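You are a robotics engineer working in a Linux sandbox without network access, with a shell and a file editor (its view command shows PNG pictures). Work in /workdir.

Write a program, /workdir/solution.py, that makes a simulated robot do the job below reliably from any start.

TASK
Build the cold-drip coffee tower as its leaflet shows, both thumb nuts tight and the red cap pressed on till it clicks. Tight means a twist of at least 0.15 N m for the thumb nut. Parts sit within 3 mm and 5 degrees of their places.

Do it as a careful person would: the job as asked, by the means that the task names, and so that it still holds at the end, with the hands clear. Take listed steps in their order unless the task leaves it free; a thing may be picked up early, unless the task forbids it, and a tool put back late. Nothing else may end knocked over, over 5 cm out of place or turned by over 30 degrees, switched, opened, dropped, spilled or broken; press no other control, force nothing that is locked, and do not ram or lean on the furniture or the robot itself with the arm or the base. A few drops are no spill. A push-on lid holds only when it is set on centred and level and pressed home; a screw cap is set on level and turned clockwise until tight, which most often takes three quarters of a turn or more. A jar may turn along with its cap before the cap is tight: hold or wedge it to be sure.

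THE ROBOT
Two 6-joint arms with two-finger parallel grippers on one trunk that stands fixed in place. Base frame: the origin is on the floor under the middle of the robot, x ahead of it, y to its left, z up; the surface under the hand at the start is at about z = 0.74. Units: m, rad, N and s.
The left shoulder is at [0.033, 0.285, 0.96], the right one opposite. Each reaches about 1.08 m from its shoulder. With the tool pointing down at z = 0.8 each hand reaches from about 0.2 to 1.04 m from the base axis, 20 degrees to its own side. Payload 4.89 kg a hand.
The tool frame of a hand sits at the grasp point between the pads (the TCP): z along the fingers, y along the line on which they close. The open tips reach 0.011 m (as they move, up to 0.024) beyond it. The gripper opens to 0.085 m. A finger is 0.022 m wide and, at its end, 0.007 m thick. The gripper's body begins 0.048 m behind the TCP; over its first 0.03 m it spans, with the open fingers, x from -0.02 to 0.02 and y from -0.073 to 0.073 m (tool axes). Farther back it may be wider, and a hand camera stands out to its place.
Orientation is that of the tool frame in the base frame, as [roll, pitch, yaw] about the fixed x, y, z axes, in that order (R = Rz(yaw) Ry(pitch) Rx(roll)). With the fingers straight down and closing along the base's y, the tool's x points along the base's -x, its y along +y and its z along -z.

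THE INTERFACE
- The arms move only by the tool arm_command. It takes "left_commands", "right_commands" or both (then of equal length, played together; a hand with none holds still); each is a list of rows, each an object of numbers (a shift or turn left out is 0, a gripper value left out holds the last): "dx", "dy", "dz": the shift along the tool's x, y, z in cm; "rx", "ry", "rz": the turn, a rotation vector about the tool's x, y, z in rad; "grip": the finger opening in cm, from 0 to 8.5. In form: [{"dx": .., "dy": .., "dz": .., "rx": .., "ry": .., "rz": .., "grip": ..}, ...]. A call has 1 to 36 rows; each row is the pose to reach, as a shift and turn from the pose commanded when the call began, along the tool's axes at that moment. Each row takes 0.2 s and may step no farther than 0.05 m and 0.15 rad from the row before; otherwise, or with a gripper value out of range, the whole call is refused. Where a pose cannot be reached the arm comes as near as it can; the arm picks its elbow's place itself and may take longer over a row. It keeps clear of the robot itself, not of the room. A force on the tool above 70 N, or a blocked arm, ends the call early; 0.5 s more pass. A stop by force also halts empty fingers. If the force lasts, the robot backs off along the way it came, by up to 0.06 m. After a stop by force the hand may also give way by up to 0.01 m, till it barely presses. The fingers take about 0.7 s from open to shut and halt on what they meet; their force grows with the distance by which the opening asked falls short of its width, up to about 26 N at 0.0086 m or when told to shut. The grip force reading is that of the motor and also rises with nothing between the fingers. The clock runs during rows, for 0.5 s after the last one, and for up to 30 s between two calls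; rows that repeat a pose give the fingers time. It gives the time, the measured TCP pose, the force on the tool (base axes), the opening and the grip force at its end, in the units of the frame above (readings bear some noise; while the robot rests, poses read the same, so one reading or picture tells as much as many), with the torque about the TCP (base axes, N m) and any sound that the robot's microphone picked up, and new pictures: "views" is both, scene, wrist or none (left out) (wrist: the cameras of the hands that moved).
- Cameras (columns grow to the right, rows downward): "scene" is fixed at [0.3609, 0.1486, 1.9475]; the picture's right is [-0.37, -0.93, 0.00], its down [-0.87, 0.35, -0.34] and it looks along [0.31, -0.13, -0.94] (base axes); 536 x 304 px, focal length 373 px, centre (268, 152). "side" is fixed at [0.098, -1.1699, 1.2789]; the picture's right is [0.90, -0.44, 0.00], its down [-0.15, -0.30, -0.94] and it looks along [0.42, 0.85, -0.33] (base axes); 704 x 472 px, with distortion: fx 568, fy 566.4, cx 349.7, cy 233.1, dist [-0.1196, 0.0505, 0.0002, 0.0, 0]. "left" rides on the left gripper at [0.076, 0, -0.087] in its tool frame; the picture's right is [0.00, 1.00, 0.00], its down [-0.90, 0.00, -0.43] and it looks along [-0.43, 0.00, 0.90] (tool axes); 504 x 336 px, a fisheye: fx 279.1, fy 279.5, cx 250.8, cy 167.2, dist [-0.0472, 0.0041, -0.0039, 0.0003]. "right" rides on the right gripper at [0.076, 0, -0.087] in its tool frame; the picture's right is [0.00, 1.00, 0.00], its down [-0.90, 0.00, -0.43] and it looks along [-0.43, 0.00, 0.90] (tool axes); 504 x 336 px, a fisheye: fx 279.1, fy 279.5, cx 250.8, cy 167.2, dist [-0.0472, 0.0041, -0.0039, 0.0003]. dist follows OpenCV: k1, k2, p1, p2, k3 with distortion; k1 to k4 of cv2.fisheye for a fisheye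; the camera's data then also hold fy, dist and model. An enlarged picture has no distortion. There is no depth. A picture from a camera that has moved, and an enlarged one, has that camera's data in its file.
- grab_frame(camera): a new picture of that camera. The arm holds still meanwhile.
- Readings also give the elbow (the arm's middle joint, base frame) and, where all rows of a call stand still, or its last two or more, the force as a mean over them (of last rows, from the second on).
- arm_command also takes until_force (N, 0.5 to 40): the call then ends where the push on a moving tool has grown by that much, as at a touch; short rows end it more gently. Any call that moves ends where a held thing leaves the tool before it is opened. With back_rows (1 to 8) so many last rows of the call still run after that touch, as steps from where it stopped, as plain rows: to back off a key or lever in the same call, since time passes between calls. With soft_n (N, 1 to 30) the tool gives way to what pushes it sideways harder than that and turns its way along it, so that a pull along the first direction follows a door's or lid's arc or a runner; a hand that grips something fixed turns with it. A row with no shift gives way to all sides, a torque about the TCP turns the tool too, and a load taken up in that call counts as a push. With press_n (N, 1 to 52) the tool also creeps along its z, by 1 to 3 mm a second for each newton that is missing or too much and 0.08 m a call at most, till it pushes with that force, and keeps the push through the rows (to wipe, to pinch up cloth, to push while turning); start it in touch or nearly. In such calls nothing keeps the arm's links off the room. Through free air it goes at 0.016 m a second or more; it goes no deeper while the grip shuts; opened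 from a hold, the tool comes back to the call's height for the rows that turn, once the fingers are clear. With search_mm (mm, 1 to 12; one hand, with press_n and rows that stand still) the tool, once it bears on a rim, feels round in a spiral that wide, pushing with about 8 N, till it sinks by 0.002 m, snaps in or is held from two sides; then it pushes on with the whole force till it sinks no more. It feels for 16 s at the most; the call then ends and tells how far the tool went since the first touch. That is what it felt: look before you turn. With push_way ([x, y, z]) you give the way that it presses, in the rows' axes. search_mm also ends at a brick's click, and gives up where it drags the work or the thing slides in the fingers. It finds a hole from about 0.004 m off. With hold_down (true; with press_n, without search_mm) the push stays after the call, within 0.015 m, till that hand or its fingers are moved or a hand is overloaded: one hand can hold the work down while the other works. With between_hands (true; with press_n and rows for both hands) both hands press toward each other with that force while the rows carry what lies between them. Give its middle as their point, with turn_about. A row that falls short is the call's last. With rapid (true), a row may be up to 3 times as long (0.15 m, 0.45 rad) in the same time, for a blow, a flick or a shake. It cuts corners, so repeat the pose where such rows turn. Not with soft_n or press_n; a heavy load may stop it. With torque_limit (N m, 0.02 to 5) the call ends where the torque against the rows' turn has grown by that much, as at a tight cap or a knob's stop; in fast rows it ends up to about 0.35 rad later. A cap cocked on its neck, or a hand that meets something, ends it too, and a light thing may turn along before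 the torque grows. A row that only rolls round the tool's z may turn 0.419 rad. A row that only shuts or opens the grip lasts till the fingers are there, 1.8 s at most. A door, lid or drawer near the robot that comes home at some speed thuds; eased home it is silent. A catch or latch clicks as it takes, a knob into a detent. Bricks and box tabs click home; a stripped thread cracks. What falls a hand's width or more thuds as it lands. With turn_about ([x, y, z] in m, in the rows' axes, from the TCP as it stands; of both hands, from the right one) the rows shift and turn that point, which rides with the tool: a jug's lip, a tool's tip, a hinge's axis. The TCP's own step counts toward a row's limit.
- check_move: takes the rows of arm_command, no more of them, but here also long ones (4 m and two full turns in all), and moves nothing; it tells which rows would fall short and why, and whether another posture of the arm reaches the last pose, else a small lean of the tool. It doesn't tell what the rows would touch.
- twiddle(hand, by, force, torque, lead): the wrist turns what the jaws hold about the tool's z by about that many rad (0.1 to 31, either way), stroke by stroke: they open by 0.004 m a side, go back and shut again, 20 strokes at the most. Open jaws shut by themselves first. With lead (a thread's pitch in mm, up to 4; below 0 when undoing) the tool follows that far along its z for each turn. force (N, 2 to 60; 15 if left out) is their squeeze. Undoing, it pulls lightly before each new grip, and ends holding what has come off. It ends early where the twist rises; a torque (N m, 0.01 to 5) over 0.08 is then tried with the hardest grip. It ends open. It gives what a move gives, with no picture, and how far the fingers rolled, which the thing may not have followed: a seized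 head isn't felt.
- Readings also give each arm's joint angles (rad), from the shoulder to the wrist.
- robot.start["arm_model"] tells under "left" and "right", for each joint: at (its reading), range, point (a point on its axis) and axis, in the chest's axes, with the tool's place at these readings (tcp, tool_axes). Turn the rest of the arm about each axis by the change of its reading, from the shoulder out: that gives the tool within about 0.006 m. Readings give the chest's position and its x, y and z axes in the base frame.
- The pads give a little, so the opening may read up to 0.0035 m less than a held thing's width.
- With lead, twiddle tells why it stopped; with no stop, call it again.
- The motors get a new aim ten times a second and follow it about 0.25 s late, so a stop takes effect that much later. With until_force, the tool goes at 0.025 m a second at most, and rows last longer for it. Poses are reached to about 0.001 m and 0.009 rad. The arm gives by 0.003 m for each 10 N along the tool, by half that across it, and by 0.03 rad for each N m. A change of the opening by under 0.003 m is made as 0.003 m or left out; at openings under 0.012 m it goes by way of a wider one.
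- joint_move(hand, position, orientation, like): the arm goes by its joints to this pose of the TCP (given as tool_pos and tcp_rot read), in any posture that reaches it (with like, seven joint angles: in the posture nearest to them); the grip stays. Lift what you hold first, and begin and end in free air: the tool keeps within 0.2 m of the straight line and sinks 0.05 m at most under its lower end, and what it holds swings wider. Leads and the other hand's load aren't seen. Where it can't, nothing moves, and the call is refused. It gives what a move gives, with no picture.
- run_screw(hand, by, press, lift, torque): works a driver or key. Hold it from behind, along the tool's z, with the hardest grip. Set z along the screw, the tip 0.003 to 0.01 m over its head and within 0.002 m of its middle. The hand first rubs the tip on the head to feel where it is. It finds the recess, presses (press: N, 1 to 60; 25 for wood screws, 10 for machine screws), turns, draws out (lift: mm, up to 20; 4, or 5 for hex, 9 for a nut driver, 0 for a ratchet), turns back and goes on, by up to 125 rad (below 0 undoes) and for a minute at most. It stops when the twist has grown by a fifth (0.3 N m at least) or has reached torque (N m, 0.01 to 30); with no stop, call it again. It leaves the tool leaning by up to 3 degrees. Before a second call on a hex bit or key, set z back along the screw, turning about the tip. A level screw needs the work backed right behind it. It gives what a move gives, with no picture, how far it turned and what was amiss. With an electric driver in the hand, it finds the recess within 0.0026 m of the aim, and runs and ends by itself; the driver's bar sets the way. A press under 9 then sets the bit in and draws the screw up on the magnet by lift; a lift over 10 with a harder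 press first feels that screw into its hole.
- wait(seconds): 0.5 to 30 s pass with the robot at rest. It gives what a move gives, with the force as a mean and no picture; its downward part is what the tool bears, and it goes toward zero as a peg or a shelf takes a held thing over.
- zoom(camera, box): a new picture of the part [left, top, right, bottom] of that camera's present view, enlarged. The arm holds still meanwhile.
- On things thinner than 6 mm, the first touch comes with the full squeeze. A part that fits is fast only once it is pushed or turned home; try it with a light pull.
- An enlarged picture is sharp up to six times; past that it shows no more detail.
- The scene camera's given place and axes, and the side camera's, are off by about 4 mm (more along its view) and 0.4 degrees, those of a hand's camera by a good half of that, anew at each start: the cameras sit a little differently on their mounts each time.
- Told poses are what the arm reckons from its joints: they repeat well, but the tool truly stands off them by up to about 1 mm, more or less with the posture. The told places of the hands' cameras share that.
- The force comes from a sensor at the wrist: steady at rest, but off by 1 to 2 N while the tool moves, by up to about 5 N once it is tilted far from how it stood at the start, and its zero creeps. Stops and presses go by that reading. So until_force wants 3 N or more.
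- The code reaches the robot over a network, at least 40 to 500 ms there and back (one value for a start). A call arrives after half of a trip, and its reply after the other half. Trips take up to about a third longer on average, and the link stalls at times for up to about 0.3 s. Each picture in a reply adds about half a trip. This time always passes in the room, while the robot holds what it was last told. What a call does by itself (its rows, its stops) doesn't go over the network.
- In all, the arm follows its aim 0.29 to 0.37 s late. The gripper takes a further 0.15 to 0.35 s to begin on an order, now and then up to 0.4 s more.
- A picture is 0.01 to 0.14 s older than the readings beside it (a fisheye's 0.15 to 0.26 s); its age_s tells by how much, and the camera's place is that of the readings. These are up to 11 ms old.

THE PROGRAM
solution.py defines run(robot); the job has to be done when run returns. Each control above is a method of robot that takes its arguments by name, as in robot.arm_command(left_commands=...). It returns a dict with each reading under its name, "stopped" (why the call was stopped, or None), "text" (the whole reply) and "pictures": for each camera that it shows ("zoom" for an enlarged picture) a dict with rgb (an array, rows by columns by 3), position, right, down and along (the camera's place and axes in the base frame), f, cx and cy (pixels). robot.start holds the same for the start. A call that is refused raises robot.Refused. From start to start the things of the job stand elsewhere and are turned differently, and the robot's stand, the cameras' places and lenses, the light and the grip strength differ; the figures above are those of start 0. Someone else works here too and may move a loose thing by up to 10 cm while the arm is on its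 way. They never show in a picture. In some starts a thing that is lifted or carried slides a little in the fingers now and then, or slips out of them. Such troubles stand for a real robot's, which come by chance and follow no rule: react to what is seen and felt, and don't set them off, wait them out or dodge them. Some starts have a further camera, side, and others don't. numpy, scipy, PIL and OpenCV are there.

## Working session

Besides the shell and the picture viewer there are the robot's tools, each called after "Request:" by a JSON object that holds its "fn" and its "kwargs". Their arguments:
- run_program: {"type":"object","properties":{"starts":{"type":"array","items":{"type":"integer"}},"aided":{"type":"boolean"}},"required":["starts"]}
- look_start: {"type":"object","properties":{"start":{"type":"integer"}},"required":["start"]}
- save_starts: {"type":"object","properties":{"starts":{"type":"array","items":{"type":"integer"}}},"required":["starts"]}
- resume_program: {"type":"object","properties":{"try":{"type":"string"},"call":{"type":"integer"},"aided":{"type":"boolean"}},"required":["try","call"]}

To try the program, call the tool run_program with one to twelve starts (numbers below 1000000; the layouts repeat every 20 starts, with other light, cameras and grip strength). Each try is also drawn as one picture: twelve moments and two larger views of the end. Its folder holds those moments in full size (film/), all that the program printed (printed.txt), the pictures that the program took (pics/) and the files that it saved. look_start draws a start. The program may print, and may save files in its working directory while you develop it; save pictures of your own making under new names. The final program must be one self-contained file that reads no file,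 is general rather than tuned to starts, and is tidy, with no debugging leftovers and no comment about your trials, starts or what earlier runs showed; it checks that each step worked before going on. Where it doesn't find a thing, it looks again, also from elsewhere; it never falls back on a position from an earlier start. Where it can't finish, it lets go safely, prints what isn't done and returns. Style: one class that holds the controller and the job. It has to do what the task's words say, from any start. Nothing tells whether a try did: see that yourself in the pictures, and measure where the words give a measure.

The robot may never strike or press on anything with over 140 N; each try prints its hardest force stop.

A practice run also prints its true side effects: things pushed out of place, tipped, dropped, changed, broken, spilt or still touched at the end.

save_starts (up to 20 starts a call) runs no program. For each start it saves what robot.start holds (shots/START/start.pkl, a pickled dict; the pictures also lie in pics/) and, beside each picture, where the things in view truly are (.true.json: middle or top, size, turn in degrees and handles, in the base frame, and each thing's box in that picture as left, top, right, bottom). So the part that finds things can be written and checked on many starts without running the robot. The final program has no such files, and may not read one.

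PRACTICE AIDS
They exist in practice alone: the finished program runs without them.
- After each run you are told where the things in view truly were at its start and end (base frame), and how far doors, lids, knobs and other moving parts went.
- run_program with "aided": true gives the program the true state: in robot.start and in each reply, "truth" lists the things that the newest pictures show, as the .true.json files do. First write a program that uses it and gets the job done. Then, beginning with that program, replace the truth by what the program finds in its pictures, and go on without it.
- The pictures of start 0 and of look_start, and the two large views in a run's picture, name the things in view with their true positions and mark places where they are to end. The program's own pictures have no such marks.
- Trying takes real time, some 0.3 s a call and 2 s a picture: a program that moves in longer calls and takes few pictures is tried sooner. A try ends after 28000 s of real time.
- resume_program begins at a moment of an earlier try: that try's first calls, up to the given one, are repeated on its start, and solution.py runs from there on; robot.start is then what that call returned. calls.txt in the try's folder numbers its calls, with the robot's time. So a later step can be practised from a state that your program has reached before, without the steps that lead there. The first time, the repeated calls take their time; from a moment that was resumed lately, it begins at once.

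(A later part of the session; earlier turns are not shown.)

```bash
cd /workdir && wc -l core.py && sed -n 1,420p core.py
```

```text
1406 core.py
"""Builds the cold-drip coffee tower of the leaflet, guided by the two hand cameras.

Every part is known by its shape. Its pose comes from laying that shape's edges on enlarged
pictures; grasps and paths are planned on a height map of all things found. Poses are 4 x 4
matrices in the robot's base frame, in metres; shapes are drawn in millimetres.
"""
from collections import Counter
from functools import lru_cache
from itertools import compress, product
from types import SimpleNamespace as Record

import cv2
import numpy as np
from scipy import fft, ndimage, optimize
from scipy.spatial.transform import Rotation

MM = 1e-3
TABLE = 0.74
SIDES = {'left': 1, 'right': -1}
CAMERA = np.array([[0, -0.9026, -0.4305, 0.0755], [1, 0, 0, 0],
                   [0, -0.4305, 0.9026, -0.0877], [0, 0, 0, 1]])
DOWN = np.diag([-1.0, 1, -1, 1])
TIPS = [(0, 0), (0.11, 0), (-0.11, 0), (0, 0.2), (0, -0.2), (0.24, 0), (-0.24, 0)]
CELL, CELLS, CORNER = 0.002, (384, 720), np.array([0.34, -0.68])


def lathed(*profile, x=0, solid=True):
    """A round piece about the upright through x, from (radius, height) pairs."""
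    return Record(round=True, x=x, stretch=0, solid=solid, profile=np.array(profile, float))


def hole(*profile, x=0):
    return lathed(*profile, x=x, solid=False)


def squared(*profile, x=0, stretch=0, solid=True):
    """A square piece or hole from (half width, height) pairs, drawn out along x by stretch."""
    return Record(round=False, x=x, stretch=stretch, solid=solid, profile=np.array(profile, float))


# A piece with one pair only is a line on the surface.
SHAPES = {
    'tray': [squared((133, 0), (133, 12), stretch=30), squared((129.5, 12), stretch=30)],
    'base': [squared((61.5, 8), (61.5, 21.6), stretch=42.5), lathed((37.5, 22), (37.5, 26)), hole((35, 22), (35, 26)),
             *[squared((5.9, 22), (5.9, 43), (4.8, 46), x=x) for x in (74, -74)]],
    'pale shelf': [squared((28.9, 0), (28.9, 12), stretch=63), hole((20.2, 0), (20.2, 12)),
                   *[hole((4.85, 0), (4.85, 12), x=x) for x in (74, -74)]],
    'dark shelf': [squared((28.9, 0), (28.9, 12), stretch=63), hole((17.2, 0), (17.2, 12)),
                   *[squared((6.8, 0), (6.8, 12), x=x, solid=False) for x in (74, -74)]],
    'blue glass': [lathed((19.5, 0), (19.5, 22.8), (28, 22.8), (28, 102)), hole((25, 26), (25, 102))],
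    'amber glass': [lathed((16.5, 0), (16.5, 23.2), (28, 23.2), (28, 88)), hole((25, 26), (25, 88))],
    'lid': [lathed((24.4, 0), (24.4, 8.1), (29, 8.1), (29, 16.8), (27.8, 18)), hole((4.95, 0), (4.95, 18))],
    'collar': [lathed((20.4, 0), (20.4, 8), (24, 8), (25.1, 8.9), (25.1, 17.9), (24.1, 19)),
               hole((9, 0), (9, 14.9), (13, 19))],
    'spreader': [lathed((24.4, 0), (24.4, 6.6), (27.9, 6.6), (27.9, 20)), hole((25.2, 10.2), (25.2, 20)),
                 hole((20.5, 0), (20.5, 7)), *[lathed((ring + side, 10.2)) for ring in (7, 13, 19) for side in (-0.87, 0.87)]],
    'lower post': [squared((11.95, 0), (11.95, 107.9), (6, 107.9), (6, 139.6), (4.5, 142))],
    'upper post': [squared((11.95, 0), (11.95, 100)), lathed((4, 100), (4, 121.6), (3, 123))],
    'cap': [lathed((10.4, 0), (10.4, 13.5), (10.75, 15.4), (9.55, 17.2)), hole((4.5, 0), (4.5, 10))],
    'valve': [lathed((2.9, 0), (5.3, 1.9), (5.3, 28.4), (10.9, 28.4), (10.9, 33), (4, 33), (4, 128.7), (2.8, 130))],
    'nut': [lathed((8.6, 0), (8.95, 0.55), (8.95, 3.9), (12.2, 3.9), (12.7, 4.95), (12.7, 15.2), (12.2, 16.15)),
            hole((5.15, 0), (4.35, 0.8), (4.4, 15.6), (4.75, 16.15))],
    'filter': [lathed((22.6, 0), (24, 1.4), (24, 4.2), (22.6, 5.8), (2.5, 5.8), (2.5, 45.2), (6.5, 45.2),
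                      (6.5, 56.4), (5, 58))],
    'carafe': [lathed((33.1, 0), (33.1, 46), (24.1, 64.3), (24.1, 80)), lathed((21.1, 80))],
}

# Logarithms of red over green, blue over green and brightness, each against the trays'.
COLOURS = {
    'pale shelf': (0.16, -0.21, -0.1), 'dark shelf': (0.11, -0.03, -0.5),
    'blue glass': (-0.17, 0.2, -0.35), 'amber glass': (0.24, -0.14, -0.55),
    'lid': (0.19, -0.24, -0.25), 'collar': (-0.03, 0.07, -0.85), 'spreader': (-0.01, 0.02, -0.2),
    'lower post': (0.09, -0.1, -0.65), 'upper post': (0.13, -0.21, -0.35),
    'cap': (0.66, 0.05, -0.45), 'valve': (0.13, -0.34, -0.4), 'nut': (0.11, -0.44, -0.4),
    'filter': (-0.01, 0.02, 0.0), 'carafe': (-0.05, 0.02, -0.1),
}

# The width between the fingers, and the heights of the fingertips, the preferred one first.
GRIPS = {
    'pale shelf': (58, 2, 5), 'dark shelf': (58, 2, 5), 'blue glass': (56, 77), 'amber glass': (56, 63),
    'lid': (58, 9.5), 'collar': (50, 9.5), 'spreader': (56, 9.5), 'lower post': (24, 86),
    'upper post': (24, 78), 'cap': (21.5, 5, 9.5), 'valve': (8, 112), 'nut': (25, 5, 9.5),
    'filter': (13, 47), 'carafe': (48, 66.5),
}

# For a thing that has fallen over: its tilt in degrees, and the width and the ends of its handle.
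FALLEN = {
    'blue glass': (90, 56, 35, 95), 'amber glass': (90, 56, 35, 82), 'lid': (80, 58, 8, 17),
    'collar': (80, 50, 9, 18), 'spreader': (80, 56, 7, 20), 'lower post': (90, 24, 25, 100),
    'upper post': (90, 24, 25, 95), 'cap': (90, 21.5, 0, 16), 'valve': (94, 8, 38, 100),
    'nut': (90, 25, 4, 15), 'filter': (108, 5, 9, 41), 'carafe': (90, 66, 5, 45),
}

# How far above its seat a part rests before it is screwed or pressed home.
LEAD_INS = {'nut': 0.0065, 'cap': 0.011}

# The leaflet: the part, the hand, its place along the base, its foot's height, the steps it sits on.
STEPS = [Record(number=number, kind=kind, hand=hand, x=x * MM, z=z * MM, on=on)
         for number, (kind, hand, x, z, *on) in enumerate([
    ('base', None, 0, 0), ('carafe', 'left', 0, 22, 0), ('collar', 'left', 0, 94, 1),
    ('lower post', 'right', 74, 22, 0), ('lower post', 'right', -74, 22, 0),
    ('dark shelf', 'right', 0, 130, 3, 4), ('amber glass', 'left', 0, 120, 5),
    ('filter', 'left', 0, 146, 6), ('spreader', 'left', 0, 201, 6),
    ('upper post', 'right', 74, 142, 3), ('upper post', 'right', -74, 142, 4),
    ('pale shelf', 'right', 0, 242, 9, 10), ('nut', 'right', 74, 254, 9), ('nut', 'right', -74, 254, 10),
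    ('blue glass', 'left', 0, 232, 11), ('valve', 'left', 0, 230, 14), ('lid', 'left', 0, 326, 14, 15),
    ('cap', 'right', 0, 348, 15)])]


def shift(x=0.0, y=0.0, z=0.0):
    pose = np.eye(4)
    pose[:3, 3] = x, y, z
    return pose


def turn(x=0.0, y=0.0, z=0.0):
    pose = np.eye(4)
    pose[:3, :3] = Rotation.from_rotvec([x, y, z]).as_matrix()
    return pose


def nudged(pose, change):
    """The pose shifted by change[:3] and turned about its origin by change[3:], in base axes."""
    moved = turn(*change[3:]) @ pose
    moved[:3, 3] = pose[:3, 3] + change[:3]
    return moved


def difference(pose, origin):
    """The change that nudges origin to pose."""
    spin = Rotation.from_matrix(pose[:3, :3] @ origin[:3, :3].T).as_rotvec()
    return np.r_[pose[:3, 3] - origin[:3, 3], spin]


def carried(pose, points):
    """Points of a pose's own frame in the outer one; pose may be a stack of poses."""
    return points @ np.swapaxes(pose[..., :3, :3], -1, -2) + pose[..., None, :3, 3]


def hand_pose(point, heading, lean=0.0):
    """A tool that points down at point, camera behind, its fingers leaning toward heading."""
    return shift(*point) @ turn(z=heading) @ turn(y=-lean) @ DOWN


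def fingertip(opening):
    """How far the fingertips reach beyond the tool point at this opening."""
    return np.sqrt(0.0572 ** 2 - (opening / 2 - 0.005) ** 2) - 0.0321


def hand_boxes(opening):
    """Low and high corners of the boxes that make up a hand, in the tool frame."""
    half, end = opening / 2 / MM, fingertip(opening) / MM
    finger = np.array([[(-11, half, end - 38), (11, half + 7, end)],
                       [(-8, half + 7, end - 38), (8, half + 14, end - 6)],
                       [(-14, half, end - 60), (14, half + 31, end - 40)]])
    body = [[(-20, -72, -95), (20, 72, -48)], [(-53, -38, -190), (38, 38, -88)],
            [(38, -15, -130), (97, 15, -88)], [(-60, -60, -300), (60, 60, -190)]]
    return np.sort(np.vstack([finger, finger * [1, -1, 1], body]), axis=1) * MM


@lru_cache
def hand_points(opening):
    """Points all over a hand's surface, in the tool frame."""
    points = []
    for low, high in hand_boxes(opening):
        step = np.clip(np.max(high - low) / 12, 0.003, 0.008)
        axes = [np.linspace(a, b, int((b - a) / step) + 2) for a, b in zip(low, high)]
        grid = np.stack(np.meshgrid(*axes), -1).reshape(-1, 3)
        points.append(grid[((grid == low) | (grid == high)).any(1)])
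    return np.vstack(points)


def stroke(start, end, step):
    """Points along a straight edge, each with the edge's direction."""
    span = np.subtract(end, start)
    count = int(np.linalg.norm(span) / step) + 1
    points = start + (np.arange(count)[:, None] + 0.5) / count * span
    return np.c_[points, np.tile(span / (np.linalg.norm(span) + 1e-9), (count, 1))]


def corners(piece, radius, z):
    return [(piece.x + a * (radius + piece.stretch), b * radius, z)
            for a, b in ((1, 1), (-1, 1), (-1, -1), (1, -1))]


def girdle(piece, radius, z, step):
    """Points round a piece at one height, each with the edge's direction."""
    if not piece.round:
        ends = corners(piece, radius, z)
        return np.vstack([stroke(ends[i - 1], ends[i], step) for i in range(4)])
    angle = np.linspace(0, 2 * np.pi, max(12, int(2 * np.pi * radius / step)), endpoint=False)
    cos, sin = np.cos(angle), np.sin(angle)
    return np.c_[piece.x + radius * cos, radius * sin, 0 * cos + z, -sin, cos, 0 * cos]


@lru_cache
def surface(kind, step):
    """Points all over a kind of thing, step millimetres apart, in metres."""
    rings = []
    for piece in SHAPES[kind]:
        line = np.vstack([(0, piece.profile[0, 1]), piece.profile, (0, piece.profile[-1, 1])])
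        for start, end in zip(line, line[1:]):
            for radius, z in np.linspace(start, end, int(np.hypot(*(end - start)) / step) + 2):
                rings.append(girdle(piece, radius, z, step)[:, :3])
    return np.vstack(rings) * MM


def middle_of(thing):
    return carried(thing.pose, surface(thing.kind, 5)).mean(0)


def cells_of(points):
    """Where points lie in the maps of the table."""
    cells = np.clip(np.rint((points[..., :2] - CORNER) / CELL), 0, np.subtract(CELLS, 1)).astype(int)
    return cells[..., 0], cells[..., 1]


def widened(heights, cells):
    return cv2.dilate(heights, cv2.getStructuringElement(cv2.MORPH_ELLIPSE, (2 * cells + 1,) * 2))


def headroom(heights, poses, points):
    """How far the points stay above a map of heights, for each pose that carries them."""
    points = carried(poses, points)
    return (points[..., 2] - heights[cells_of(points)]).min(-1)


def spins(kind):
    """The turns about its upright that leave a kind of thing looking the same."""
    piece = SHAPES[kind][0]
    count = 24 if piece.round else 2 if piece.stretch else 4
    return np.array([turn(z=2 * np.pi * i / count) for i in range(count)])


def grips(kind):
    """The ways to hold a kind of thing: cost, tool pose in its frame, width and opening."""
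    width, *tips = np.array(GRIPS[kind]) * MM
    leans = [0] if kind in ('filter', 'nut') else [0, -0.25, 0.25, -0.5, 0.5, -0.75]
    offsets = [0, 0.02, -0.02, 0.04, -0.04, 0.055, -0.055] if 'shelf' in kind else [0]
    holds = [(4 * abs(lean) + 2 * lean + 60 * abs(x), width, x, 0, lean) for lean, x in product(leans, offsets)]
    if 'shelf' in kind:
        # With no room on one side, a finger goes into the middle hole.
        inner = np.sqrt(SHAPES[kind][1].profile[0, 0] ** 2 - 11 ** 2) * MM
        holds += [(7, width / 2 - inner, 0, side * (width / 2 + inner) / 2, 0) for side in (1, -1)]
    return [Record(cost=cost + rank + 2 * (gap < 0.01), width=width, opening=width + gap,
                   pose=hand_pose([x, y, tip + 0.011 * abs(lean)], 0, lean) @ shift(z=-fingertip(width)))
            for cost, width, x, y, lean in holds for rank, tip in enumerate(tips) for gap in (0.014, 0.008)]


@lru_cache
def side_grips(kind):
    """Like grips, for a thing that lies on its side or on its head."""
    if kind not in FALLEN:
        return []
    width, low, high = np.array(FALLEN[kind][1:]) * MM
    handle = np.outer(np.arange(low, high, MM), [0, 0, 1])
    boxes = hand_boxes(width + 0.004) + np.outer([-2, 2], [MM, 0, MM])
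    found = []
    for lean, place, depth in product((0.65, 0.8, 0.95, 1.25, 1.57, 1.9, 2.2, 2.35, 2.5, np.pi),
                                      np.linspace(low - 0.008, high + 0.008, 7), np.arange(-1, 15, 3) * MM):
        pose = hand_pose([0, 0, place], 0, lean) @ shift(z=depth - fingertip(width))
        points = carried(np.linalg.inv(pose), surface(kind, 3))[:, None]
        x, _, z = carried(np.linalg.inv(pose), handle).T
        held = handle[(abs(x) < 0.01) & (z < fingertip(width) - MM), 2]
        if len(held) >= 6 and not ((points > boxes[:, 0]) & (points < boxes[:, 1])).all(2).any():
            cost = 0.25 * max(18 - len(held), 0) + 40 * abs(held.mean() - handle[:, 2].mean()) - 60 * depth + 1
            found += [Record(cost=cost + 2 * (gap < 0.01), pose=pose, width=width, opening=width + gap)
                      for gap in (0.014, 0.008)]
    return found


def tilts(kind):
    """The tilts at which a kind of thing can rest: upright, on its side, on its head."""
    if kind not in FALLEN:
        return [0.0]
    tilt, width, *_ = FALLEN[kind]
    return [0.0, np.radians(tilt), np.pi][:3 if SHAPES[kind][0].round and width > 20 else 2]


def settled(kind, pose, level):
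    """The pose, raised or lowered till the thing's lowest point is at this level."""
    return shift(z=level - carried(pose, surface(kind, 5))[:, 2].min()) @ pose


def rests(kind, tilt, level):
    """A kind of thing at rest over the origin, in all the headings that show it differently."""
    piece, points = SHAPES[kind][0], carried(turn(y=tilt), surface(kind, 5))
    pose = settled(kind, shift(x=-(points[:, 0].min() + points[:, 0].max()) / 2) @ turn(y=tilt), level)
    step = np.clip(0.008 / np.ptp(points[:, :2], axis=0).max(), 0.035, 0.14)
    period = 2 * np.pi if 0 < tilt < np.pi else step if piece.round else 2 * np.pi / len(spins(kind))
    return [turn(z=heading) @ pose for heading in np.arange(0, period, step)]


def rocked(kind, pose, along, across):
    """The resting pose tipped about its middle, along and across its heading."""
    points, sideways = carried(pose, surface(kind, 5)), pose[:3, 1]
    middle = shift(*points.mean(0))
    tipped = middle @ turn(*along * sideways + across * np.cross(sideways, [0, 0, 1])) @ np.linalg.inv(middle)
    return settled(kind, tipped @ pose, points[:, 2].min())


def spans(boxes, eye, points):
    """Where the lines from the eye (0) to the points (1) enter and leave each box."""
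    crossings = (boxes - eye) / (points - eye + 1e-12)[:, None, None]
    return crossings.min(2).max(2), crossings.max(2).min(2)


def hides(shape, points, eye):
    """Which points lie behind the shape for this eye; all in its own frame, in millimetres."""
    half, top = shape[0].profile[:, 0].max(), max(piece.profile[-1, 1] for piece in shape)
    box = np.array([[-half - shape[0].stretch, -half, 0], [half + shape[0].stretch, half, top]])
    entry, leave = spans(box[None], eye, points)
    entry, leave = np.maximum(entry, 0), np.minimum(leave, 1)
    marks = leave + (entry - leave) * np.r_[0.004, 0.01, 0.02, np.linspace(0.035, 0.98, 34)]
    x, y, z = np.moveaxis(eye + (points - eye)[:, None] * marks[..., None], 2, 0)
    filled = np.zeros(x.shape, bool)
    for piece in shape:
        radii, heights = piece.profile.T
        if len(radii) > 1:
            skin = 0.12 if piece.solid else -0.12
            along = abs(x - piece.x) - piece.stretch
            out = np.hypot(along, y) if piece.round else np.maximum(along, abs(y))
            wall = np.interp(z, heights + 1e-6 * np.arange(len(radii)), radii)
            filled[(out < wall - skin) & (z > heights[0] + skin) & (z < heights[-1] - skin)] = piece.solid
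    return (filled & (entry < leave)).any(1)


def outline(shape, eye, step):
    """The edges that this eye sees of a shape: points in metres, and their directions."""
    edges = []
    for piece in shape:
        edges += [girdle(piece, radius, z, step) for radius, z in piece.profile]
        for (r0, z0), (r1, z1) in zip(piece.profile, piece.profile[1:]):
            if z1 - z0 < 3.5 or not piece.solid:
                continue
            if not piece.round:
                edges += [stroke(a, b, step)
                          for a, b in zip(corners(piece, r0, z0), corners(piece, r1, z1))]
                continue
            away = np.hypot(eye[0] - piece.x, eye[1]) + 1e-6
            cosine = (r0 + (r1 - r0) * (eye[2] - z0) / (z1 - z0)) / away
            for side in (1, -1) if abs(cosine) < 1 else ():
                angle = np.arctan2(eye[1], eye[0] - piece.x) + side * np.arccos(cosine)
                cos, sin = np.cos(angle), np.sin(angle)
                edges.append(stroke((piece.x + r0 * cos, r0 * sin, z0),
                                    (piece.x + r1 * cos, r1 * sin, z1), step))
    edges = np.vstack(edges)
    edges = edges[~hides(shape, edges[:, :3], eye)]
    return edges[:, :3] * MM, edges[:, 3:]


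def best_slide(motion, strengths, reach):
    """The level shift within reach that lays most edge points on edges of the pictures."""
    width = strengths.shape[1] // 2
    pixels = max(1.5, width / 20)
    blurred = ndimage.gaussian_filter1d(np.pad(strengths, ((0, 0), (1, 1))), 0.6 * pixels, axis=1)
    blurred[:, [0, -1]] = 0
    count = int(reach * np.percentile(abs(motion[:, :2]), 90) / pixels) + 1
    slides = np.stack(np.meshgrid(*[np.linspace(-reach, reach, 2 * count + 1)] * 2), -1).reshape(-1, 2)
    columns = np.clip(np.rint(slides @ motion[:, :2].T).astype(int) + width + 1, 0, 2 * width + 2)
    scores = blurred[np.arange(len(blurred)), columns].sum(1) * (1 - 0.1 * ((slides / reach) ** 2).sum(1))
    return np.r_[slides[scores.argmax()], 0, 0, 0, 0]


def fisheye(tool, points):
    """Roughly where the camera of a hand at this pose shows the points."""
    rays = carried(np.linalg.inv(tool @ CAMERA), points)
    out = np.hypot(rays[:, 0], rays[:, 1]) + 1e-9
    angle = np.arctan2(out, rays[:, 2])
    return rays[:, :2] * (279.3 * angle * (1 - 0.047 * angle ** 2) / out)[:, None] + [251, 167]


def arm_state(hand, poses):
    """The arm's spare reach, its wrist's roll and points of its wrist at these tool poses."""
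    side, along = SIDES[hand], poses[..., :3, 2]
    shoulder = np.array([0.06, 0.42 * side, 0.96])
    wrist = poses[..., :3, 3] - 0.242 * along - shoulder
    span = np.maximum(np.hypot(wrist[..., 0], wrist[..., 1]), 0.14)
    plane = np.arctan2(wrist[..., 1], wrist[..., 0]) + side * np.arcsin(0.134 / span)
    across = np.stack([-np.sin(plane), np.cos(plane), 0 * plane], -1)
    link = np.cross(along, across)
    link /= np.linalg.norm(link, axis=-1, keepdims=True)
    joints = np.stack([wrist - 0.1 * link + offset * side * across for offset in (0, 0.067, 0.134)], -2)
    return Record(spare=0.817 - np.linalg.norm(joints[..., 2, :], axis=-1), joints=joints + shoulder,
                  roll=np.arctan2((poses[..., :3, 1] * link).sum(-1), -(poses[..., :3, 0] * link).sum(-1)))


def reachable(hand, poses, margin=0.012):
    arm = arm_state(hand, poses)
    return (arm.spare > margin) & (abs(arm.roll) < 3.02 - 10 * margin)


def wrist_room(heights, hand, poses):
    """How far the wrist stays above a map of heights at these tool poses."""
    below = np.array([(x, y, -2.4) for x in range(-2, 3) for y in range(-2, 3)]) * 0.025
    points = arm_state(hand, poses).joints[..., None, :] + below
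    return (points[..., 2] - heights[cells_of(points)]).min((-2, -1))


class TowerBuilder:
    """The controller and the job. A step that goes wrong raises RuntimeError and is tried again."""

    def __init__(self, robot):
        self.robot = robot
        self.readings = dict(robot.start)
        self.mounts = {hand: np.eye(4) for hand in SIDES}
        self.tints = {hand: np.zeros(3) for hand in SIDES}
        self.trays = []
        self.things = []
        self.tower = {}
        self.last_seen = {}
        self.bumps = np.zeros((0, 3))
        self.mistakes = []
        self.sounds = []
        self.load = None

    # ---- The robot ----

    def call(self, control, **arguments):
        reply = getattr(self.robot, control)(**arguments)
```

```bash
cd /workdir && sed -n 420,900p core.py
```

```text
        reply = getattr(self.robot, control)(**arguments)
        self.readings.update(reply)
        self.sounds += [line for line in reply['text'].splitlines() if line.startswith('heard')]
        load = self.load
        if load:
            load.part.pose = self.tool(load.hand) @ load.offset
            if 'left the tool' in str(reply.get('stopped')) or self.opening(load.hand) < 0.4 * load.width:
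                self.load = None
                self.forget(load.part)
                raise RuntimeError('it slipped out of the fingers')
        return reply

    def tool(self, hand):
        pose = shift(*self.readings[hand + '_tool_pos'])
        pose[:3, :3] = Rotation.from_euler('xyz', self.readings[hand + '_tcp_rot']).as_matrix()
        return pose

    def opening(self, hand):
        return float(np.clip(self.readings[hand + '_grip_width'], 0, 0.085))

    def follow(self, hand, poses, opening=None, **options):
        """Moves the tool through the poses, a row each; gives the reason if it was stopped."""
        start = self.tool(hand)
        for first in range(0, len(poses), 22):
            back, rows = np.linalg.inv(start), []
            for start in poses[first:first + 22]:
                step = difference(back @ start, np.eye(4)) * [100, 100, 100, 1, 1, 1]
                rows.append(dict(zip(('dx', 'dy', 'dz', 'rx', 'ry', 'rz'), map(float, step))))
                if opening is not None:
                    rows[-1]['grip'] = float(opening * 100)
            stopped = self.call('arm_command', **{hand + '_commands': rows}, **options)['stopped']
            if stopped:
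                return stopped
        return None

    def line(self, hand, goal):
        """Poses straight from the tool to goal, rolling the way round that the wrist allows."""
        start = self.tool(hand)
        change = start[:3, :3].T @ goal[:3, :3]
        roll = np.arctan2(change[1, 0] - change[0, 1], change[0, 0] + change[1, 1])
        way = difference(goal @ turn(z=-roll), start)
        for roll in (roll, roll - np.copysign(2 * np.pi, roll)):
            count = int(max(np.linalg.norm(way[:3]) * 100, np.linalg.norm(way[3:]) * 20, abs(roll) * 20))
            poses = np.array([nudged(start, way * t) @ turn(z=roll * t)
                              for t in np.linspace(0, 1, count + 2)])
            if abs(np.diff(arm_state(hand, poses).roll)).max() < np.pi:
                break
        return poses

    def glide(self, hand, poses, opening=None):
        """Runs along densely set poses, easing in and out."""
        poses = [self.tool(hand), *poses[1:]]
        steps = np.array([difference(b, a) for a, b in zip(poses, poses[1:])])
        rows = np.maximum(np.linalg.norm(steps[:, :3], axis=1) / 0.04,
                          np.linalg.norm(steps[:, 3:], axis=1) / 0.125)
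        passed = np.r_[0, np.cumsum(rows + 1e-9)]
        count = int(np.ceil(passed[-1])) + 2
        pace = np.minimum(np.minimum(np.arange(count) + 1, np.arange(count, 0, -1)), 2.5)
        marks = np.interp(np.cumsum(pace) / pace.sum() * passed[-1], passed, np.arange(len(poses)))
        marks = np.minimum(marks, len(steps) - 1e-9)
        stopped = self.follow(hand, [nudged(poses[int(m)], steps[int(m)] * (m % 1)) for m in marks], opening)
        if stopped:
            raise RuntimeError(stopped)

    def move(self, hand, goal, opening=None):
        self.glide(hand, self.line(hand, goal), opening)

    def rise(self, hand, height):
        self.move(hand, shift(z=height) @ self.tool(hand))

    def feel(self, hand, goal, step=0.004, force=4.5):
        """Goes straight to goal in short steps, but no farther than the first touch, which it tells."""
        start = self.tool(hand)
        way = difference(goal, start)
        count = int(max(np.linalg.norm(way[:3]) / step, np.linalg.norm(way[3:]) / 0.04)) + 1
        return self.follow(hand, [nudged(start, way * (i + 1) / count) for i in range(count)], until_force=force)

    def press(self, hand, force, **options):
        """Presses straight down for two seconds."""
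        down = [float(value) for value in -self.tool(hand)[2, :3]]
        self.follow(hand, [self.tool(hand)] * 10, press_n=force, push_way=down, **options)

    def grip(self, hand, opening):
        self.follow(hand, [self.tool(hand)], opening)

    def bulk(self, hand, opening):
        """Points all over the hand and what it holds, in the tool frame."""
        points = hand_points(round(opening, 3))
        if self.load and self.load.hand == hand:
            return np.vstack([points, carried(self.load.offset, surface(self.load.part.kind, 4))])
        return points

    def obstacles(self, spared=None):
        """A map of the heights of all that stands on the table, with the leaflet behind the trays."""
        held = self.load and self.load.part
        trays = self.heights(self.trays)
        trays[cv2.erode(trays, np.ones((5, 5))) > TABLE + 0.005] = TABLE + 0.004
        heights = np.maximum(trays, self.heights([thing for thing in self.things
                                                  if thing is not spared and thing is not held]))
        np.maximum.at(heights, cells_of(self.bumps), self.bumps[:, 2].astype(np.float32))
        behind = CORNER[0] + np.arange(CELLS[0]) * CELL - max((tray.pose[0, 3] for tray in self.trays), default=1)
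        return np.maximum(heights, TABLE + np.minimum(1.5 * (behind - 0.21), 0.26)[:, None]).astype(np.float32)

    def travel(self, hand, goal, opening=None):
        """Takes the hand over everything to goal, or to a safe height above it."""
        heights = np.maximum(widened(self.obstacles(), 7), TABLE + 0.11) + 0.015
        points = self.bulk(hand, max(opening or 0, self.opening(hand)))
        straight = self.line(hand, goal)
        count = np.arange(len(straight))
        inward = np.array([0.06, 0.42 * SIDES[hand]]) - straight[:, :2, 3]
        for bow in (0, 0.06, 0.12, 0.2):
            poses = straight.copy()
            poses[:, :2, 3] += inward * bow * np.sin(np.pi * count / count[-1])[:, None]
            room = np.minimum(headroom(heights, poses, points), wrist_room(heights, hand, poses))
            safe = poses[:, 2, 3] - np.minimum(room, 0)
            crest = np.minimum(np.maximum.accumulate(safe), np.maximum.accumulate(safe[::-1])[::-1])
            poses[:, 2, 3] = (crest - 0.015 * np.maximum(abs(count - count[:, None]) - 2, 0)).max(1)
            if reachable(hand, poses[1:-1], 0.003).all():
                break
        climb, drop = poses[0, 2, 3] - straight[0, 2, 3], poses[-1, 2, 3] - safe[-1]
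        if climb > 0.002:
            self.rise(hand, climb)
        self.glide(hand, poses, opening)
        if drop > 0.002:
            self.rise(hand, -drop)

    def park(self, hand):
        goal = hand_pose([0.45, 0.45 * SIDES[hand], 1.1], 0)
        if np.linalg.norm(difference(self.tool(hand), goal)) > 0.03:
            self.travel(hand, goal, 0.085)

    def make_way(self, hand):
        """Parks the other hand."""
        self.park(next(other for other in SIDES if other != hand))

    # ---- Pictures ----

    def enlarge(self, hand, box):
        picture = self.call('zoom', camera=hand, box=[float(edge) for edge in box])['pictures']['zoom']
        return self.view(hand, picture)

    def view(self, hand, picture):
        told = shift(*picture['position'])
        axes = np.array([picture['right'], picture['down'], picture['along']]).T
        told[:3, :3] = Rotation.from_matrix(axes).as_matrix()
        lens = np.array([[picture['f'], 0, picture['cx'] - 0.5],
                         [0, picture.get('fy', picture['f']), picture['cy'] - 0.5], [0, 0, 1]])
        image = cv2.GaussianBlur(np.log(np.asarray(picture['rgb'], np.float32) + 25), (0, 0), 0.9)
        grain = 2.2 * np.percentile(np.linalg.norm(np.diff(cv2.blur(image, (1, 7)), axis=1), axis=2), 40) + 0.001
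        return Record(hand=hand, told=told, lens=lens, image=image, grain=grain,
                      white=np.percentile(image[::4, ::4].mean(2), 80),
                      tool=self.tool(hand), opening=self.opening(hand))

    def look(self, hand, *things):
        """An enlarged picture that takes in these things."""
        pixels = fisheye(self.tool(hand), np.vstack([carried(thing.pose, surface(thing.kind, 10)) for thing in things]))
        low, high = np.clip([pixels.min(0), pixels.max(0)], 0, [504, 336])
        half = np.minimum(max(np.max(high - low) / 2 + 12, 42), [252, 168])
        middle = np.clip((low + high) / 2, half, [504, 336] - half)
        return self.enlarge(hand, np.r_[middle - half, middle + half])

    def circle(self, hand, things, stations=((0.09, -0.9), (0.09, 0.9))):
        """Pictures of the things from stations above them, each a distance and a roll of the hand."""
        self.make_way(hand)
        points = np.vstack([carried(thing.pose, surface(thing.kind, 5)) for thing in things])
        aim, views = [*points[:, :2].mean(0), points[:, 2].max()], []
        outward = np.arctan2(aim[1] - 0.42 * SIDES[hand], aim[0] - 0.06)
        for distance, roll in stations:
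            poses = np.array([hand_pose(aim, outward, lean) @ shift(z=-distance) @ turn(z=roll)
                              for lean in np.arange(0, 0.8, 0.1)])
            self.travel(hand, poses[np.r_[reachable(hand, poses[:-1]), True].argmax()], 0.085)
            views.append(self.look(hand, *things))
        return views

    def camera(self, view):
        return view.told @ self.mounts[view.hand]

    def project(self, view, points):
        rays = carried(np.linalg.inv(self.camera(view)), points) @ view.lens.T
        return rays[:, :2] / np.maximum(rays[:, 2:], 1e-6)

    def visible(self, thing, eye, tool, opening, step):
        """The edges of a thing that neither the fingers nor other things hide from the eye."""
        own_eye = carried(np.linalg.inv(thing.pose), eye[None])[0]
        points, ways = outline(SHAPES[thing.kind], own_eye / MM, step)
        points, ways = carried(thing.pose, points), ways @ thing.pose[:3, :3].T
        local = carried(np.linalg.inv(tool), np.vstack([points, eye]))
        entry, leave = spans(hand_boxes(opening)[:7], local[-1], local[:-1])
        hidden = ((entry < leave) & (entry < 0.995) & (leave > 0)).any(1)
        for other in self.things:
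            near = np.linalg.norm(other.pose[:2, 3] - thing.pose[:2, 3]) < 0.25
            if near and other is not thing:
                local = carried(np.linalg.inv(other.pose), np.vstack([points, eye])) / MM
                hidden |= hides(SHAPES[other.kind], local[:-1], local[-1])
        return points[~hidden], ways[~hidden]

    def edges(self, view, thing, width):
        """Looks across each edge of the thing in a picture, width pixels to either side.

        Gives how far each edge point moves as the thing is nudged, in pixels, and the offsets
        and strengths of the picture's own edges there.
        """
        eye = self.camera(view)[:3, 3]
        step = max(0.7, 5 * np.linalg.norm(middle_of(thing) - eye) / view.lens[0, 0] / MM)
        points, ways = self.visible(thing, eye, view.tool, view.opening, step)
        pixels = self.project(view, points)
        slopes = np.stack([self.project(view, points + axis * 1e-4) - pixels for axis in np.eye(3)], 2) / 1e-4
        along = np.einsum('nij,nj->ni', slopes, ways)
        lengths = np.linalg.norm(along, axis=1)
        kept = ((pixels > 3) & (pixels < np.array(view.image.shape[1::-1]) - 4)).all(1)
        kept &= np.diff(np.cumsum(lengths * step * MM) // 6, prepend=0) > 0
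        if kept.sum() < 12:
            return None
        points, pixels, slopes, along = points[kept], pixels[kept], slopes[kept], along[kept] / lengths[kept, None]
        across = along[:, ::-1] * [-1, 1]
        motion = np.einsum('ni,nij->nj', across, slopes)
        probes = pixels[:, None] + across[:, None] * np.arange(-width - 1.5, width + 2)[:, None]
        colours = sum(cv2.remap(view.image, (probes + along[:, None] * k).astype(np.float32), None,
                                cv2.INTER_LINEAR, borderMode=cv2.BORDER_REPLICATE) for k in (-3, -1, 1, 3))
        contrast = np.linalg.norm(np.diff(colours / 4, axis=1), axis=2)
        before, at, after = contrast[:, :-2], contrast[:, 1:-1], contrast[:, 2:]
        strengths = np.clip(1 - view.grain / (at + 1e-9), 0, 1) * (at >= before) * (at > after)
        fraction = 0.5 * (before - after) / np.minimum(before - 2 * at + after, -1e-9)
        offsets = np.arange(-width, width + 1) + np.clip(fraction, -0.5, 0.5)
        return np.c_[motion, np.cross(points - thing.pose[:3, 3], motion)], offsets, strengths

    def fit(self, thing, views, reach, spread):
        """Lays the thing's edges on the pictures, looking up to reach aside of its pose.

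        spread tells how far its height and its tilt may be off. Updates the pose and gives, for
        points evenly spaced along the edges, how well the pictures confirm each, from 0 to 1.
        """
        expected = thing.pose
        stiffness = np.array([0.02, 0.02, spread[0], spread[1], spread[1], 0.1]) ** -2.0
        for stage in range(3):
            scale = max(view.lens[0, 0] / np.linalg.norm(view.told[:3, 3] - expected[:3, 3]) for view in views)
            width = int(reach * scale * 1.3) + 4
            found = [edges for edges in (self.edges(view, thing, width) for view in views) if edges]
            if not found:
                thing.pose = expected
                return np.zeros(12)
            motion, offsets, strengths = map(np.vstack, zip(*found))
            change = best_slide(motion, strengths, reach) if stage < 2 else np.zeros(6)
            drift = difference(thing.pose, expected)
            for blur in np.geomspace(max(width / 8, 2), 0.8, 10):
                weights = strengths * np.exp(-0.5 * ((offsets - (motion @ change)[:, None]) / blur) ** 2)
                total = weights.sum(1)
                trust = motion.T * (total / (total + 0.25) * 30 / len(total))
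                targets = (weights * offsets).sum(1) / (total + 1e-9)
                change = np.linalg.solve(trust @ motion + np.diag(stiffness), trust @ targets - stiffness * drift)
            thing.pose = nudged(thing.pose, change)
            reach /= 3
        near = abs(offsets - (motion @ change)[:, None]) < 1.3
        return np.minimum((strengths * near).max(1) / 0.4, 1)

    def best_fit(self, thing, views, reach, spread, starts):
        """Fits from several poses, favouring the first; keeps the best and gives its share of confirmed edges."""
        results = []
        for thing.pose in (starts[0], *starts):
            support = self.fit(thing, views, reach, (spread[0], spread[1] if results else spread[1] / 8))
            results.append(((support - 0.4 - 0.015 * min(len(results), 2)).sum(), support.mean(), thing.pose))
        _, quality, thing.pose = max(results, key=lambda result: result[0])
        return quality

    def confirm(self, thing, views, reach, spread, starts=()):
        """Tells whether the pictures show the thing near its pose, and refines the pose if so."""
        before = thing.pose
        shown = self.best_fit(thing, views, reach, spread, [before, *starts]) > 0.48
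        if not shown:
            thing.pose = before
        return shown

    # ---- Finding things ----

    def chart(self, views):
        """The edges of the pictures that no known thing explains, as they would lie on the table."""
        layers = []
        for view in views:
            camera = self.camera(view)
            corner = camera[:2, 3] - 0.42
            plane = np.array([[0, MM, corner[0]], [MM, 0, corner[1]], [0, 0, TABLE], [0, 0, 1]])
            mapping = view.lens @ np.linalg.inv(camera)[:3] @ plane
            flat, seen = (cv2.warpPerspective(image, mapping, (840, 840), flags=cv2.WARP_INVERSE_MAP | cv2.INTER_LINEAR)
                          for image in (view.image, np.ones(view.image.shape[:2], np.float32)))
            seen = cv2.erode(seen, np.ones((7, 7))) > 0.99
            dx, dy = cv2.Sobel(flat, -1, 0, 1), cv2.Sobel(flat, -1, 1, 0)
            power = (dx * dx + dy * dy).sum(2)
            weight = seen / (power + 12 * np.median(power[seen]) + 1e-4)
            known = np.zeros(weight.shape, np.uint8)
            for thing in self.trays + self.things:
                rays = self.visible(thing, camera[:3, 3], view.tool, view.opening, 1.5)[0] - camera[:3, 3]
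                spots = rays[:, :2] / rays[:, 2:] * (TABLE - camera[2, 3]) + 0.42
                known[tuple(np.clip(np.rint(spots / MM), 0, 839).astype(int).T)] = 1
            weight *= 1 - widened(known, 2)
            layer = np.dstack([(dx * dx - dy * dy).sum(2) * weight, 2 * (dx * dy).sum(2) * weight, seen])
            layers.append((camera[:3, 3], cv2.GaussianBlur(layer.astype(np.float32), (0, 0), 1.0)))
        return Record(views=views, layers=layers, spectra={})

    def spectrum(self, chart, level):
        """The spectrum of all the pictures' edges, taken to lie this many cells above the table."""
        if level not in chart.spectra:
            total = 0
            for eye, layer in chart.layers:
                grow = (eye[2] - TABLE) / (eye[2] - TABLE - level * CELL)
                start = ((CORNER - eye[:2]) * grow + 0.42) / MM
                mapping = np.array([[grow * CELL / MM, 0, start[1]], [0, grow * CELL / MM, start[0]]])
                total = total + cv2.warpAffine(layer, mapping, CELLS[::-1], flags=cv2.WARP_INVERSE_MAP | cv2.INTER_LINEAR)
            chart.spectra[level] = fft.fft2((total[..., 0] + 1j * total[..., 1]) / np.maximum(total[..., 2], 1))
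        return chart.spectra[level]

    def guesses(self, chart, kind, rests, count):
        """The poses at which a shape's edges best match the chart, from its resting poses."""
        best, choice = np.zeros(CELLS), np.zeros(CELLS, int)
        for number, rest in enumerate(rests):
            points, ways = outline(SHAPES[kind], np.linalg.inv(rest)[:3, 2] * 2000 + [0.1, 0, 0], 1.0)
            points, ways = carried(rest, points), ways @ rest[:3, :3].T
            cells = np.rint((points - [0, 0, TABLE]) / CELL).astype(int)
            cells[:, 2] = cells[:, 2] // 2 * 2
            normals = (ways[:, 1] - 1j * ways[:, 0]) ** 2
            total = 0
            for level in np.unique(cells[abs(normals) > 0.5, 2]):
                stencil, here = np.zeros(CELLS, np.complex64), cells[:, 2] == level
                np.add.at(stencil, tuple(cells[here, :2].T), normals[here])
                total = total + self.spectrum(chart, level) * fft.fft2(stencil).conj()
            match = fft.ifft2(total).real / abs(normals).sum()
            choice[match > best] = number
            best = np.maximum(best, match)
        peaks = np.argwhere(best == ndimage.maximum_filter(best, 9))
        peaks = peaks[np.argsort(-best[tuple(peaks.T)])[:count]]
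        return [(best[tuple(peak)], shift(*(CORNER + peak * CELL)) @ rests[choice[tuple(peak)]]) for peak in peaks]

    def heights(self, things):
        """A map of how high these things stand."""
        heights = np.full(CELLS, TABLE, np.float32)
        for thing in things:
            points = carried(thing.pose, surface(thing.kind, 1.4))
            np.maximum.at(heights, cells_of(points), points[:, 2].astype(np.float32))
        return heights

    def colour(self, views, thing):
        """The thing's colour as in COLOURS, or None if no picture shows it."""
        points, found = carried(thing.pose, surface(thing.kind, 5)), []
        for view in views:
            pixels = np.rint(self.project(view, points)).astype(int)
            pixels = pixels[((pixels >= 0) & (pixels < view.image.shape[1::-1])).all(1)]
            if len(pixels) > 0.3 * len(points):
                red, green, blue = np.median(view.image[pixels[:, 1], pixels[:, 0]], 0)
                found.append([red - green, blue - green, (red + green + blue) / 3 - view.white]
                             - self.tints[view.hand])
        return np.median(found, 0) if found else None

    def find(self, chart, kind, tilt, level):
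        """The best match for a kind of thing that rests at this tilt and level, or None."""
        others, ranked = self.heights(self.things), []
        for match, pose in self.guesses(chart, kind, rests(kind, tilt, level), 30):
            thing, points = Record(kind=kind, pose=pose), carried(pose, surface(kind, 5))
            low, colour = points[points[:, 2] < level + 0.01], self.colour(chart.views, thing)
            if colour is not None and (others[cells_of(low)] > low[:, 2] + 0.006).mean() < 0.25:
                unlike = np.sum(((colour - COLOURS[kind]) / [0.06, 0.06, 0.2]) ** 2)
                away = np.linalg.norm(pose[:2, 3] - self.last_seen.get(kind, pose)[:2, 3])
                ranked.append((match / (1 + unlike / 8) ** 2 / (1 + (away / 0.2) ** 2), thing))
        ranked.sort(key=lambda entry: -entry[0])
        found = []
        for match, thing in ranked[:4]:
            if match > 0.5 * ranked[0][0]:
                starts = [rocked(kind, thing.pose, *tip) for tip in TIPS]
                quality = self.best_fit(thing, self.showing(chart.views, thing), 0.007, (0.004, 0.06), starts)
                thing.score = match ** 0.5 * quality ** 2
                if thing.score > 0.1 and not self.is_mistake(thing):
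                    found.append(thing)
        return max(found, key=lambda thing: thing.score, default=None)

    def is_mistake(self, thing):
        """Tells whether a close look has already shown that nothing of the kind lies like this."""
        return any(other.kind == thing.kind and abs(other.pose[:3, 3] - thing.pose[:3, 3]).max() < 0.006
                   and other.pose[:3, 2] @ thing.pose[:3, 2] > 0.98 for other in self.mistakes)

    def showing(self, views, thing, share=0.15):
        """The pictures that take in at least this share of the thing."""
        points = carried(thing.pose, surface(thing.kind, 10))
        return [view for view in views if (abs(self.project(view, points) / view.image.shape[1::-1] - 0.5)
                                           < 0.5).all(1).mean() > share]

    def find_trays(self, chart):
        """Finds the two trays, whose colour also tells each camera's tint."""
        guesses = [pose for _, pose in self.guesses(chart, 'tray', rests('tray', 0, TABLE), 30)]
        other = max(guesses, key=lambda pose: abs(pose[1, 3] - guesses[0][1, 3]) > 0.3)
        for hand, pose in zip(SIDES, sorted((guesses[0], other), key=lambda pose: -pose[1, 3])):
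            tray = Record(kind='tray', pose=pose)
            self.fit(tray, self.showing(chart.views, tray), 0.005, (0.0002, 0.001))
            self.trays.append(tray)
            self.tints[hand] += self.colour([view for view in chart.views if view.hand == hand], tray)

    def solve_mount(self, hand, views, base):
        """Finds how the hand's camera truly sits, from pictures of the base; gives the misfit."""
        marks = np.array([(x, y, 0.022) for x in (-0.08, 0, 0.08) for y in (-0.05, 0.05)])
        seen = []
        for view in views:
            alone = Record(kind='base', pose=base.pose)
            if self.fit(alone, [view], 0.014, (0.005, 0.02)).mean() < 0.5:
                return np.inf
            seen.append(carried(np.linalg.inv(self.camera(view)) @ alone.pose, marks))

        def misfit(values):
            mount, pose = nudged(np.eye(4), values[:6]), nudged(base.pose, values[6:])
            rays = [carried(np.linalg.inv(view.told @ mount) @ pose, marks) for view in views]
            errors = [(a[:, :2] / a[:, 2:] - b[:, :2] / b[:, 2:]) * a[:, 2:] / 0.0004 for a, b in zip(rays, seen)]
            return np.r_[np.ravel(errors), values / np.r_[[0.003] * 3, [0.005] * 3, 1, 1, 1e-5, 1e-4, 1e-4, 1]]

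        best = optimize.least_squares(misfit, np.zeros(12), x_scale=0.001)
        self.mounts[hand], base.pose = nudged(np.eye(4), best.x[:6]), nudged(base.pose, best.x[6:])
        return 0.0004 * np.sqrt(np.mean(best.fun[:-12] ** 2))

    def survey(self, hand, wide=False):
        """Pictures from above of the hand's side of the table and of its middle."""
        self.make_way(hand)
        side, views = SIDES[hand], []
        for number in range(5):
            x = (0.54, 0.83)[number % 2] if wide else (0.66, 0.76)[number % 2]
            self.travel(hand, hand_pose([x, 0.065 + side * 0.14 * (4 - number), 1.08], side * np.pi / 2))
            views += [self.enlarge(hand, [left, 0, left + 196, 196]) for left in (70, 238)]
        return views

    def calibrate(self, hand, base):
        """Looks at the base from four sides to learn how the hand's camera sits."""
        views = self.circle(hand, [base], ((0.215, 0), (0.095, 0), (0.095, 2.1), (0.095, -2.1)))
        self.rise(hand, 0.08)
        if self.solve_mount(hand, views, base) > 0.0006:
            raise RuntimeError('the base was not seen clearly')

    def base_guesses(self, views):
        return [pose for _, pose in self.guesses(self.chart(views), 'base', rests('base', 0, TABLE + 0.008), 4)]

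    def take_stock(self):
        """Finds the base, the trays and the parts, and sets up both cameras on the way."""
        self.trays, self.things = [], []
        self.park('left')
        views = [view for hand in SIDES for view in self.survey(hand)]
        base = Record(kind='base', pose=self.base_guesses(views)[0])
        for hand in reversed(SIDES):
            self.calibrate(hand, base)
        chart = self.chart(views)
        self.things, self.tower = [base], {0: base}
        self.find_trays(chart)
        for kind in self.missing():
            part = self.find(chart, kind, 0, TABLE + (0.009 if 'shelf' in kind else 0.003))
            self.things += [part] * bool(part)

    def pending(self):
        return [step for step in STEPS if step.number not in self.tower]

    def loose(self):
        """The parts that have been found and are not yet built in."""
        return [thing for thing in self.things if not any(thing is other for other in self.tower.values())]

    def missing(self):
        """The kinds of the parts that are still to be found, the easiest to tell first."""
        kinds = Counter(step.kind for step in self.pending()) - Counter(part.kind for part in self.loose())
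        return sorted(kinds.elements(), key=list(COLOURS).index)

    def forget(self, part):
        self.last_seen[part.kind] = part.pose
        self.things = [thing for thing in self.things if thing is not part]

    def examine(self, rivals):
        """Looks closely at a spot, and takes on the one of the rival finds there that fits, if any."""
        part = Record(kind=rivals[0].kind, pose=rivals[0].pose)
        views = self.circle('left' if part.pose[1, 3] > 0.03 else 'right', rivals)
        starts = [rocked(part.kind, rival.pose, *tip) for rival in rivals for tip in TIPS]
        if self.best_fit(part, views, 0.006, (0.004, 0.08), starts) > 0.55:
            self.things.append(part)
            return True
        self.mistakes += rivals
        return False

    def recover(self, chart, kind):
        """Examines the spots where the chart most suggests a kind of thing, however it lies."""
        finds = [self.find(chart, kind, tilt, TABLE + level) for tilt in tilts(kind) for level in (0.003, 0.018)]
        finds = sorted(filter(None, finds), key=lambda thing: -thing.score)
        for _ in range(2):
            middles = [middle_of(thing) for thing in finds]
```

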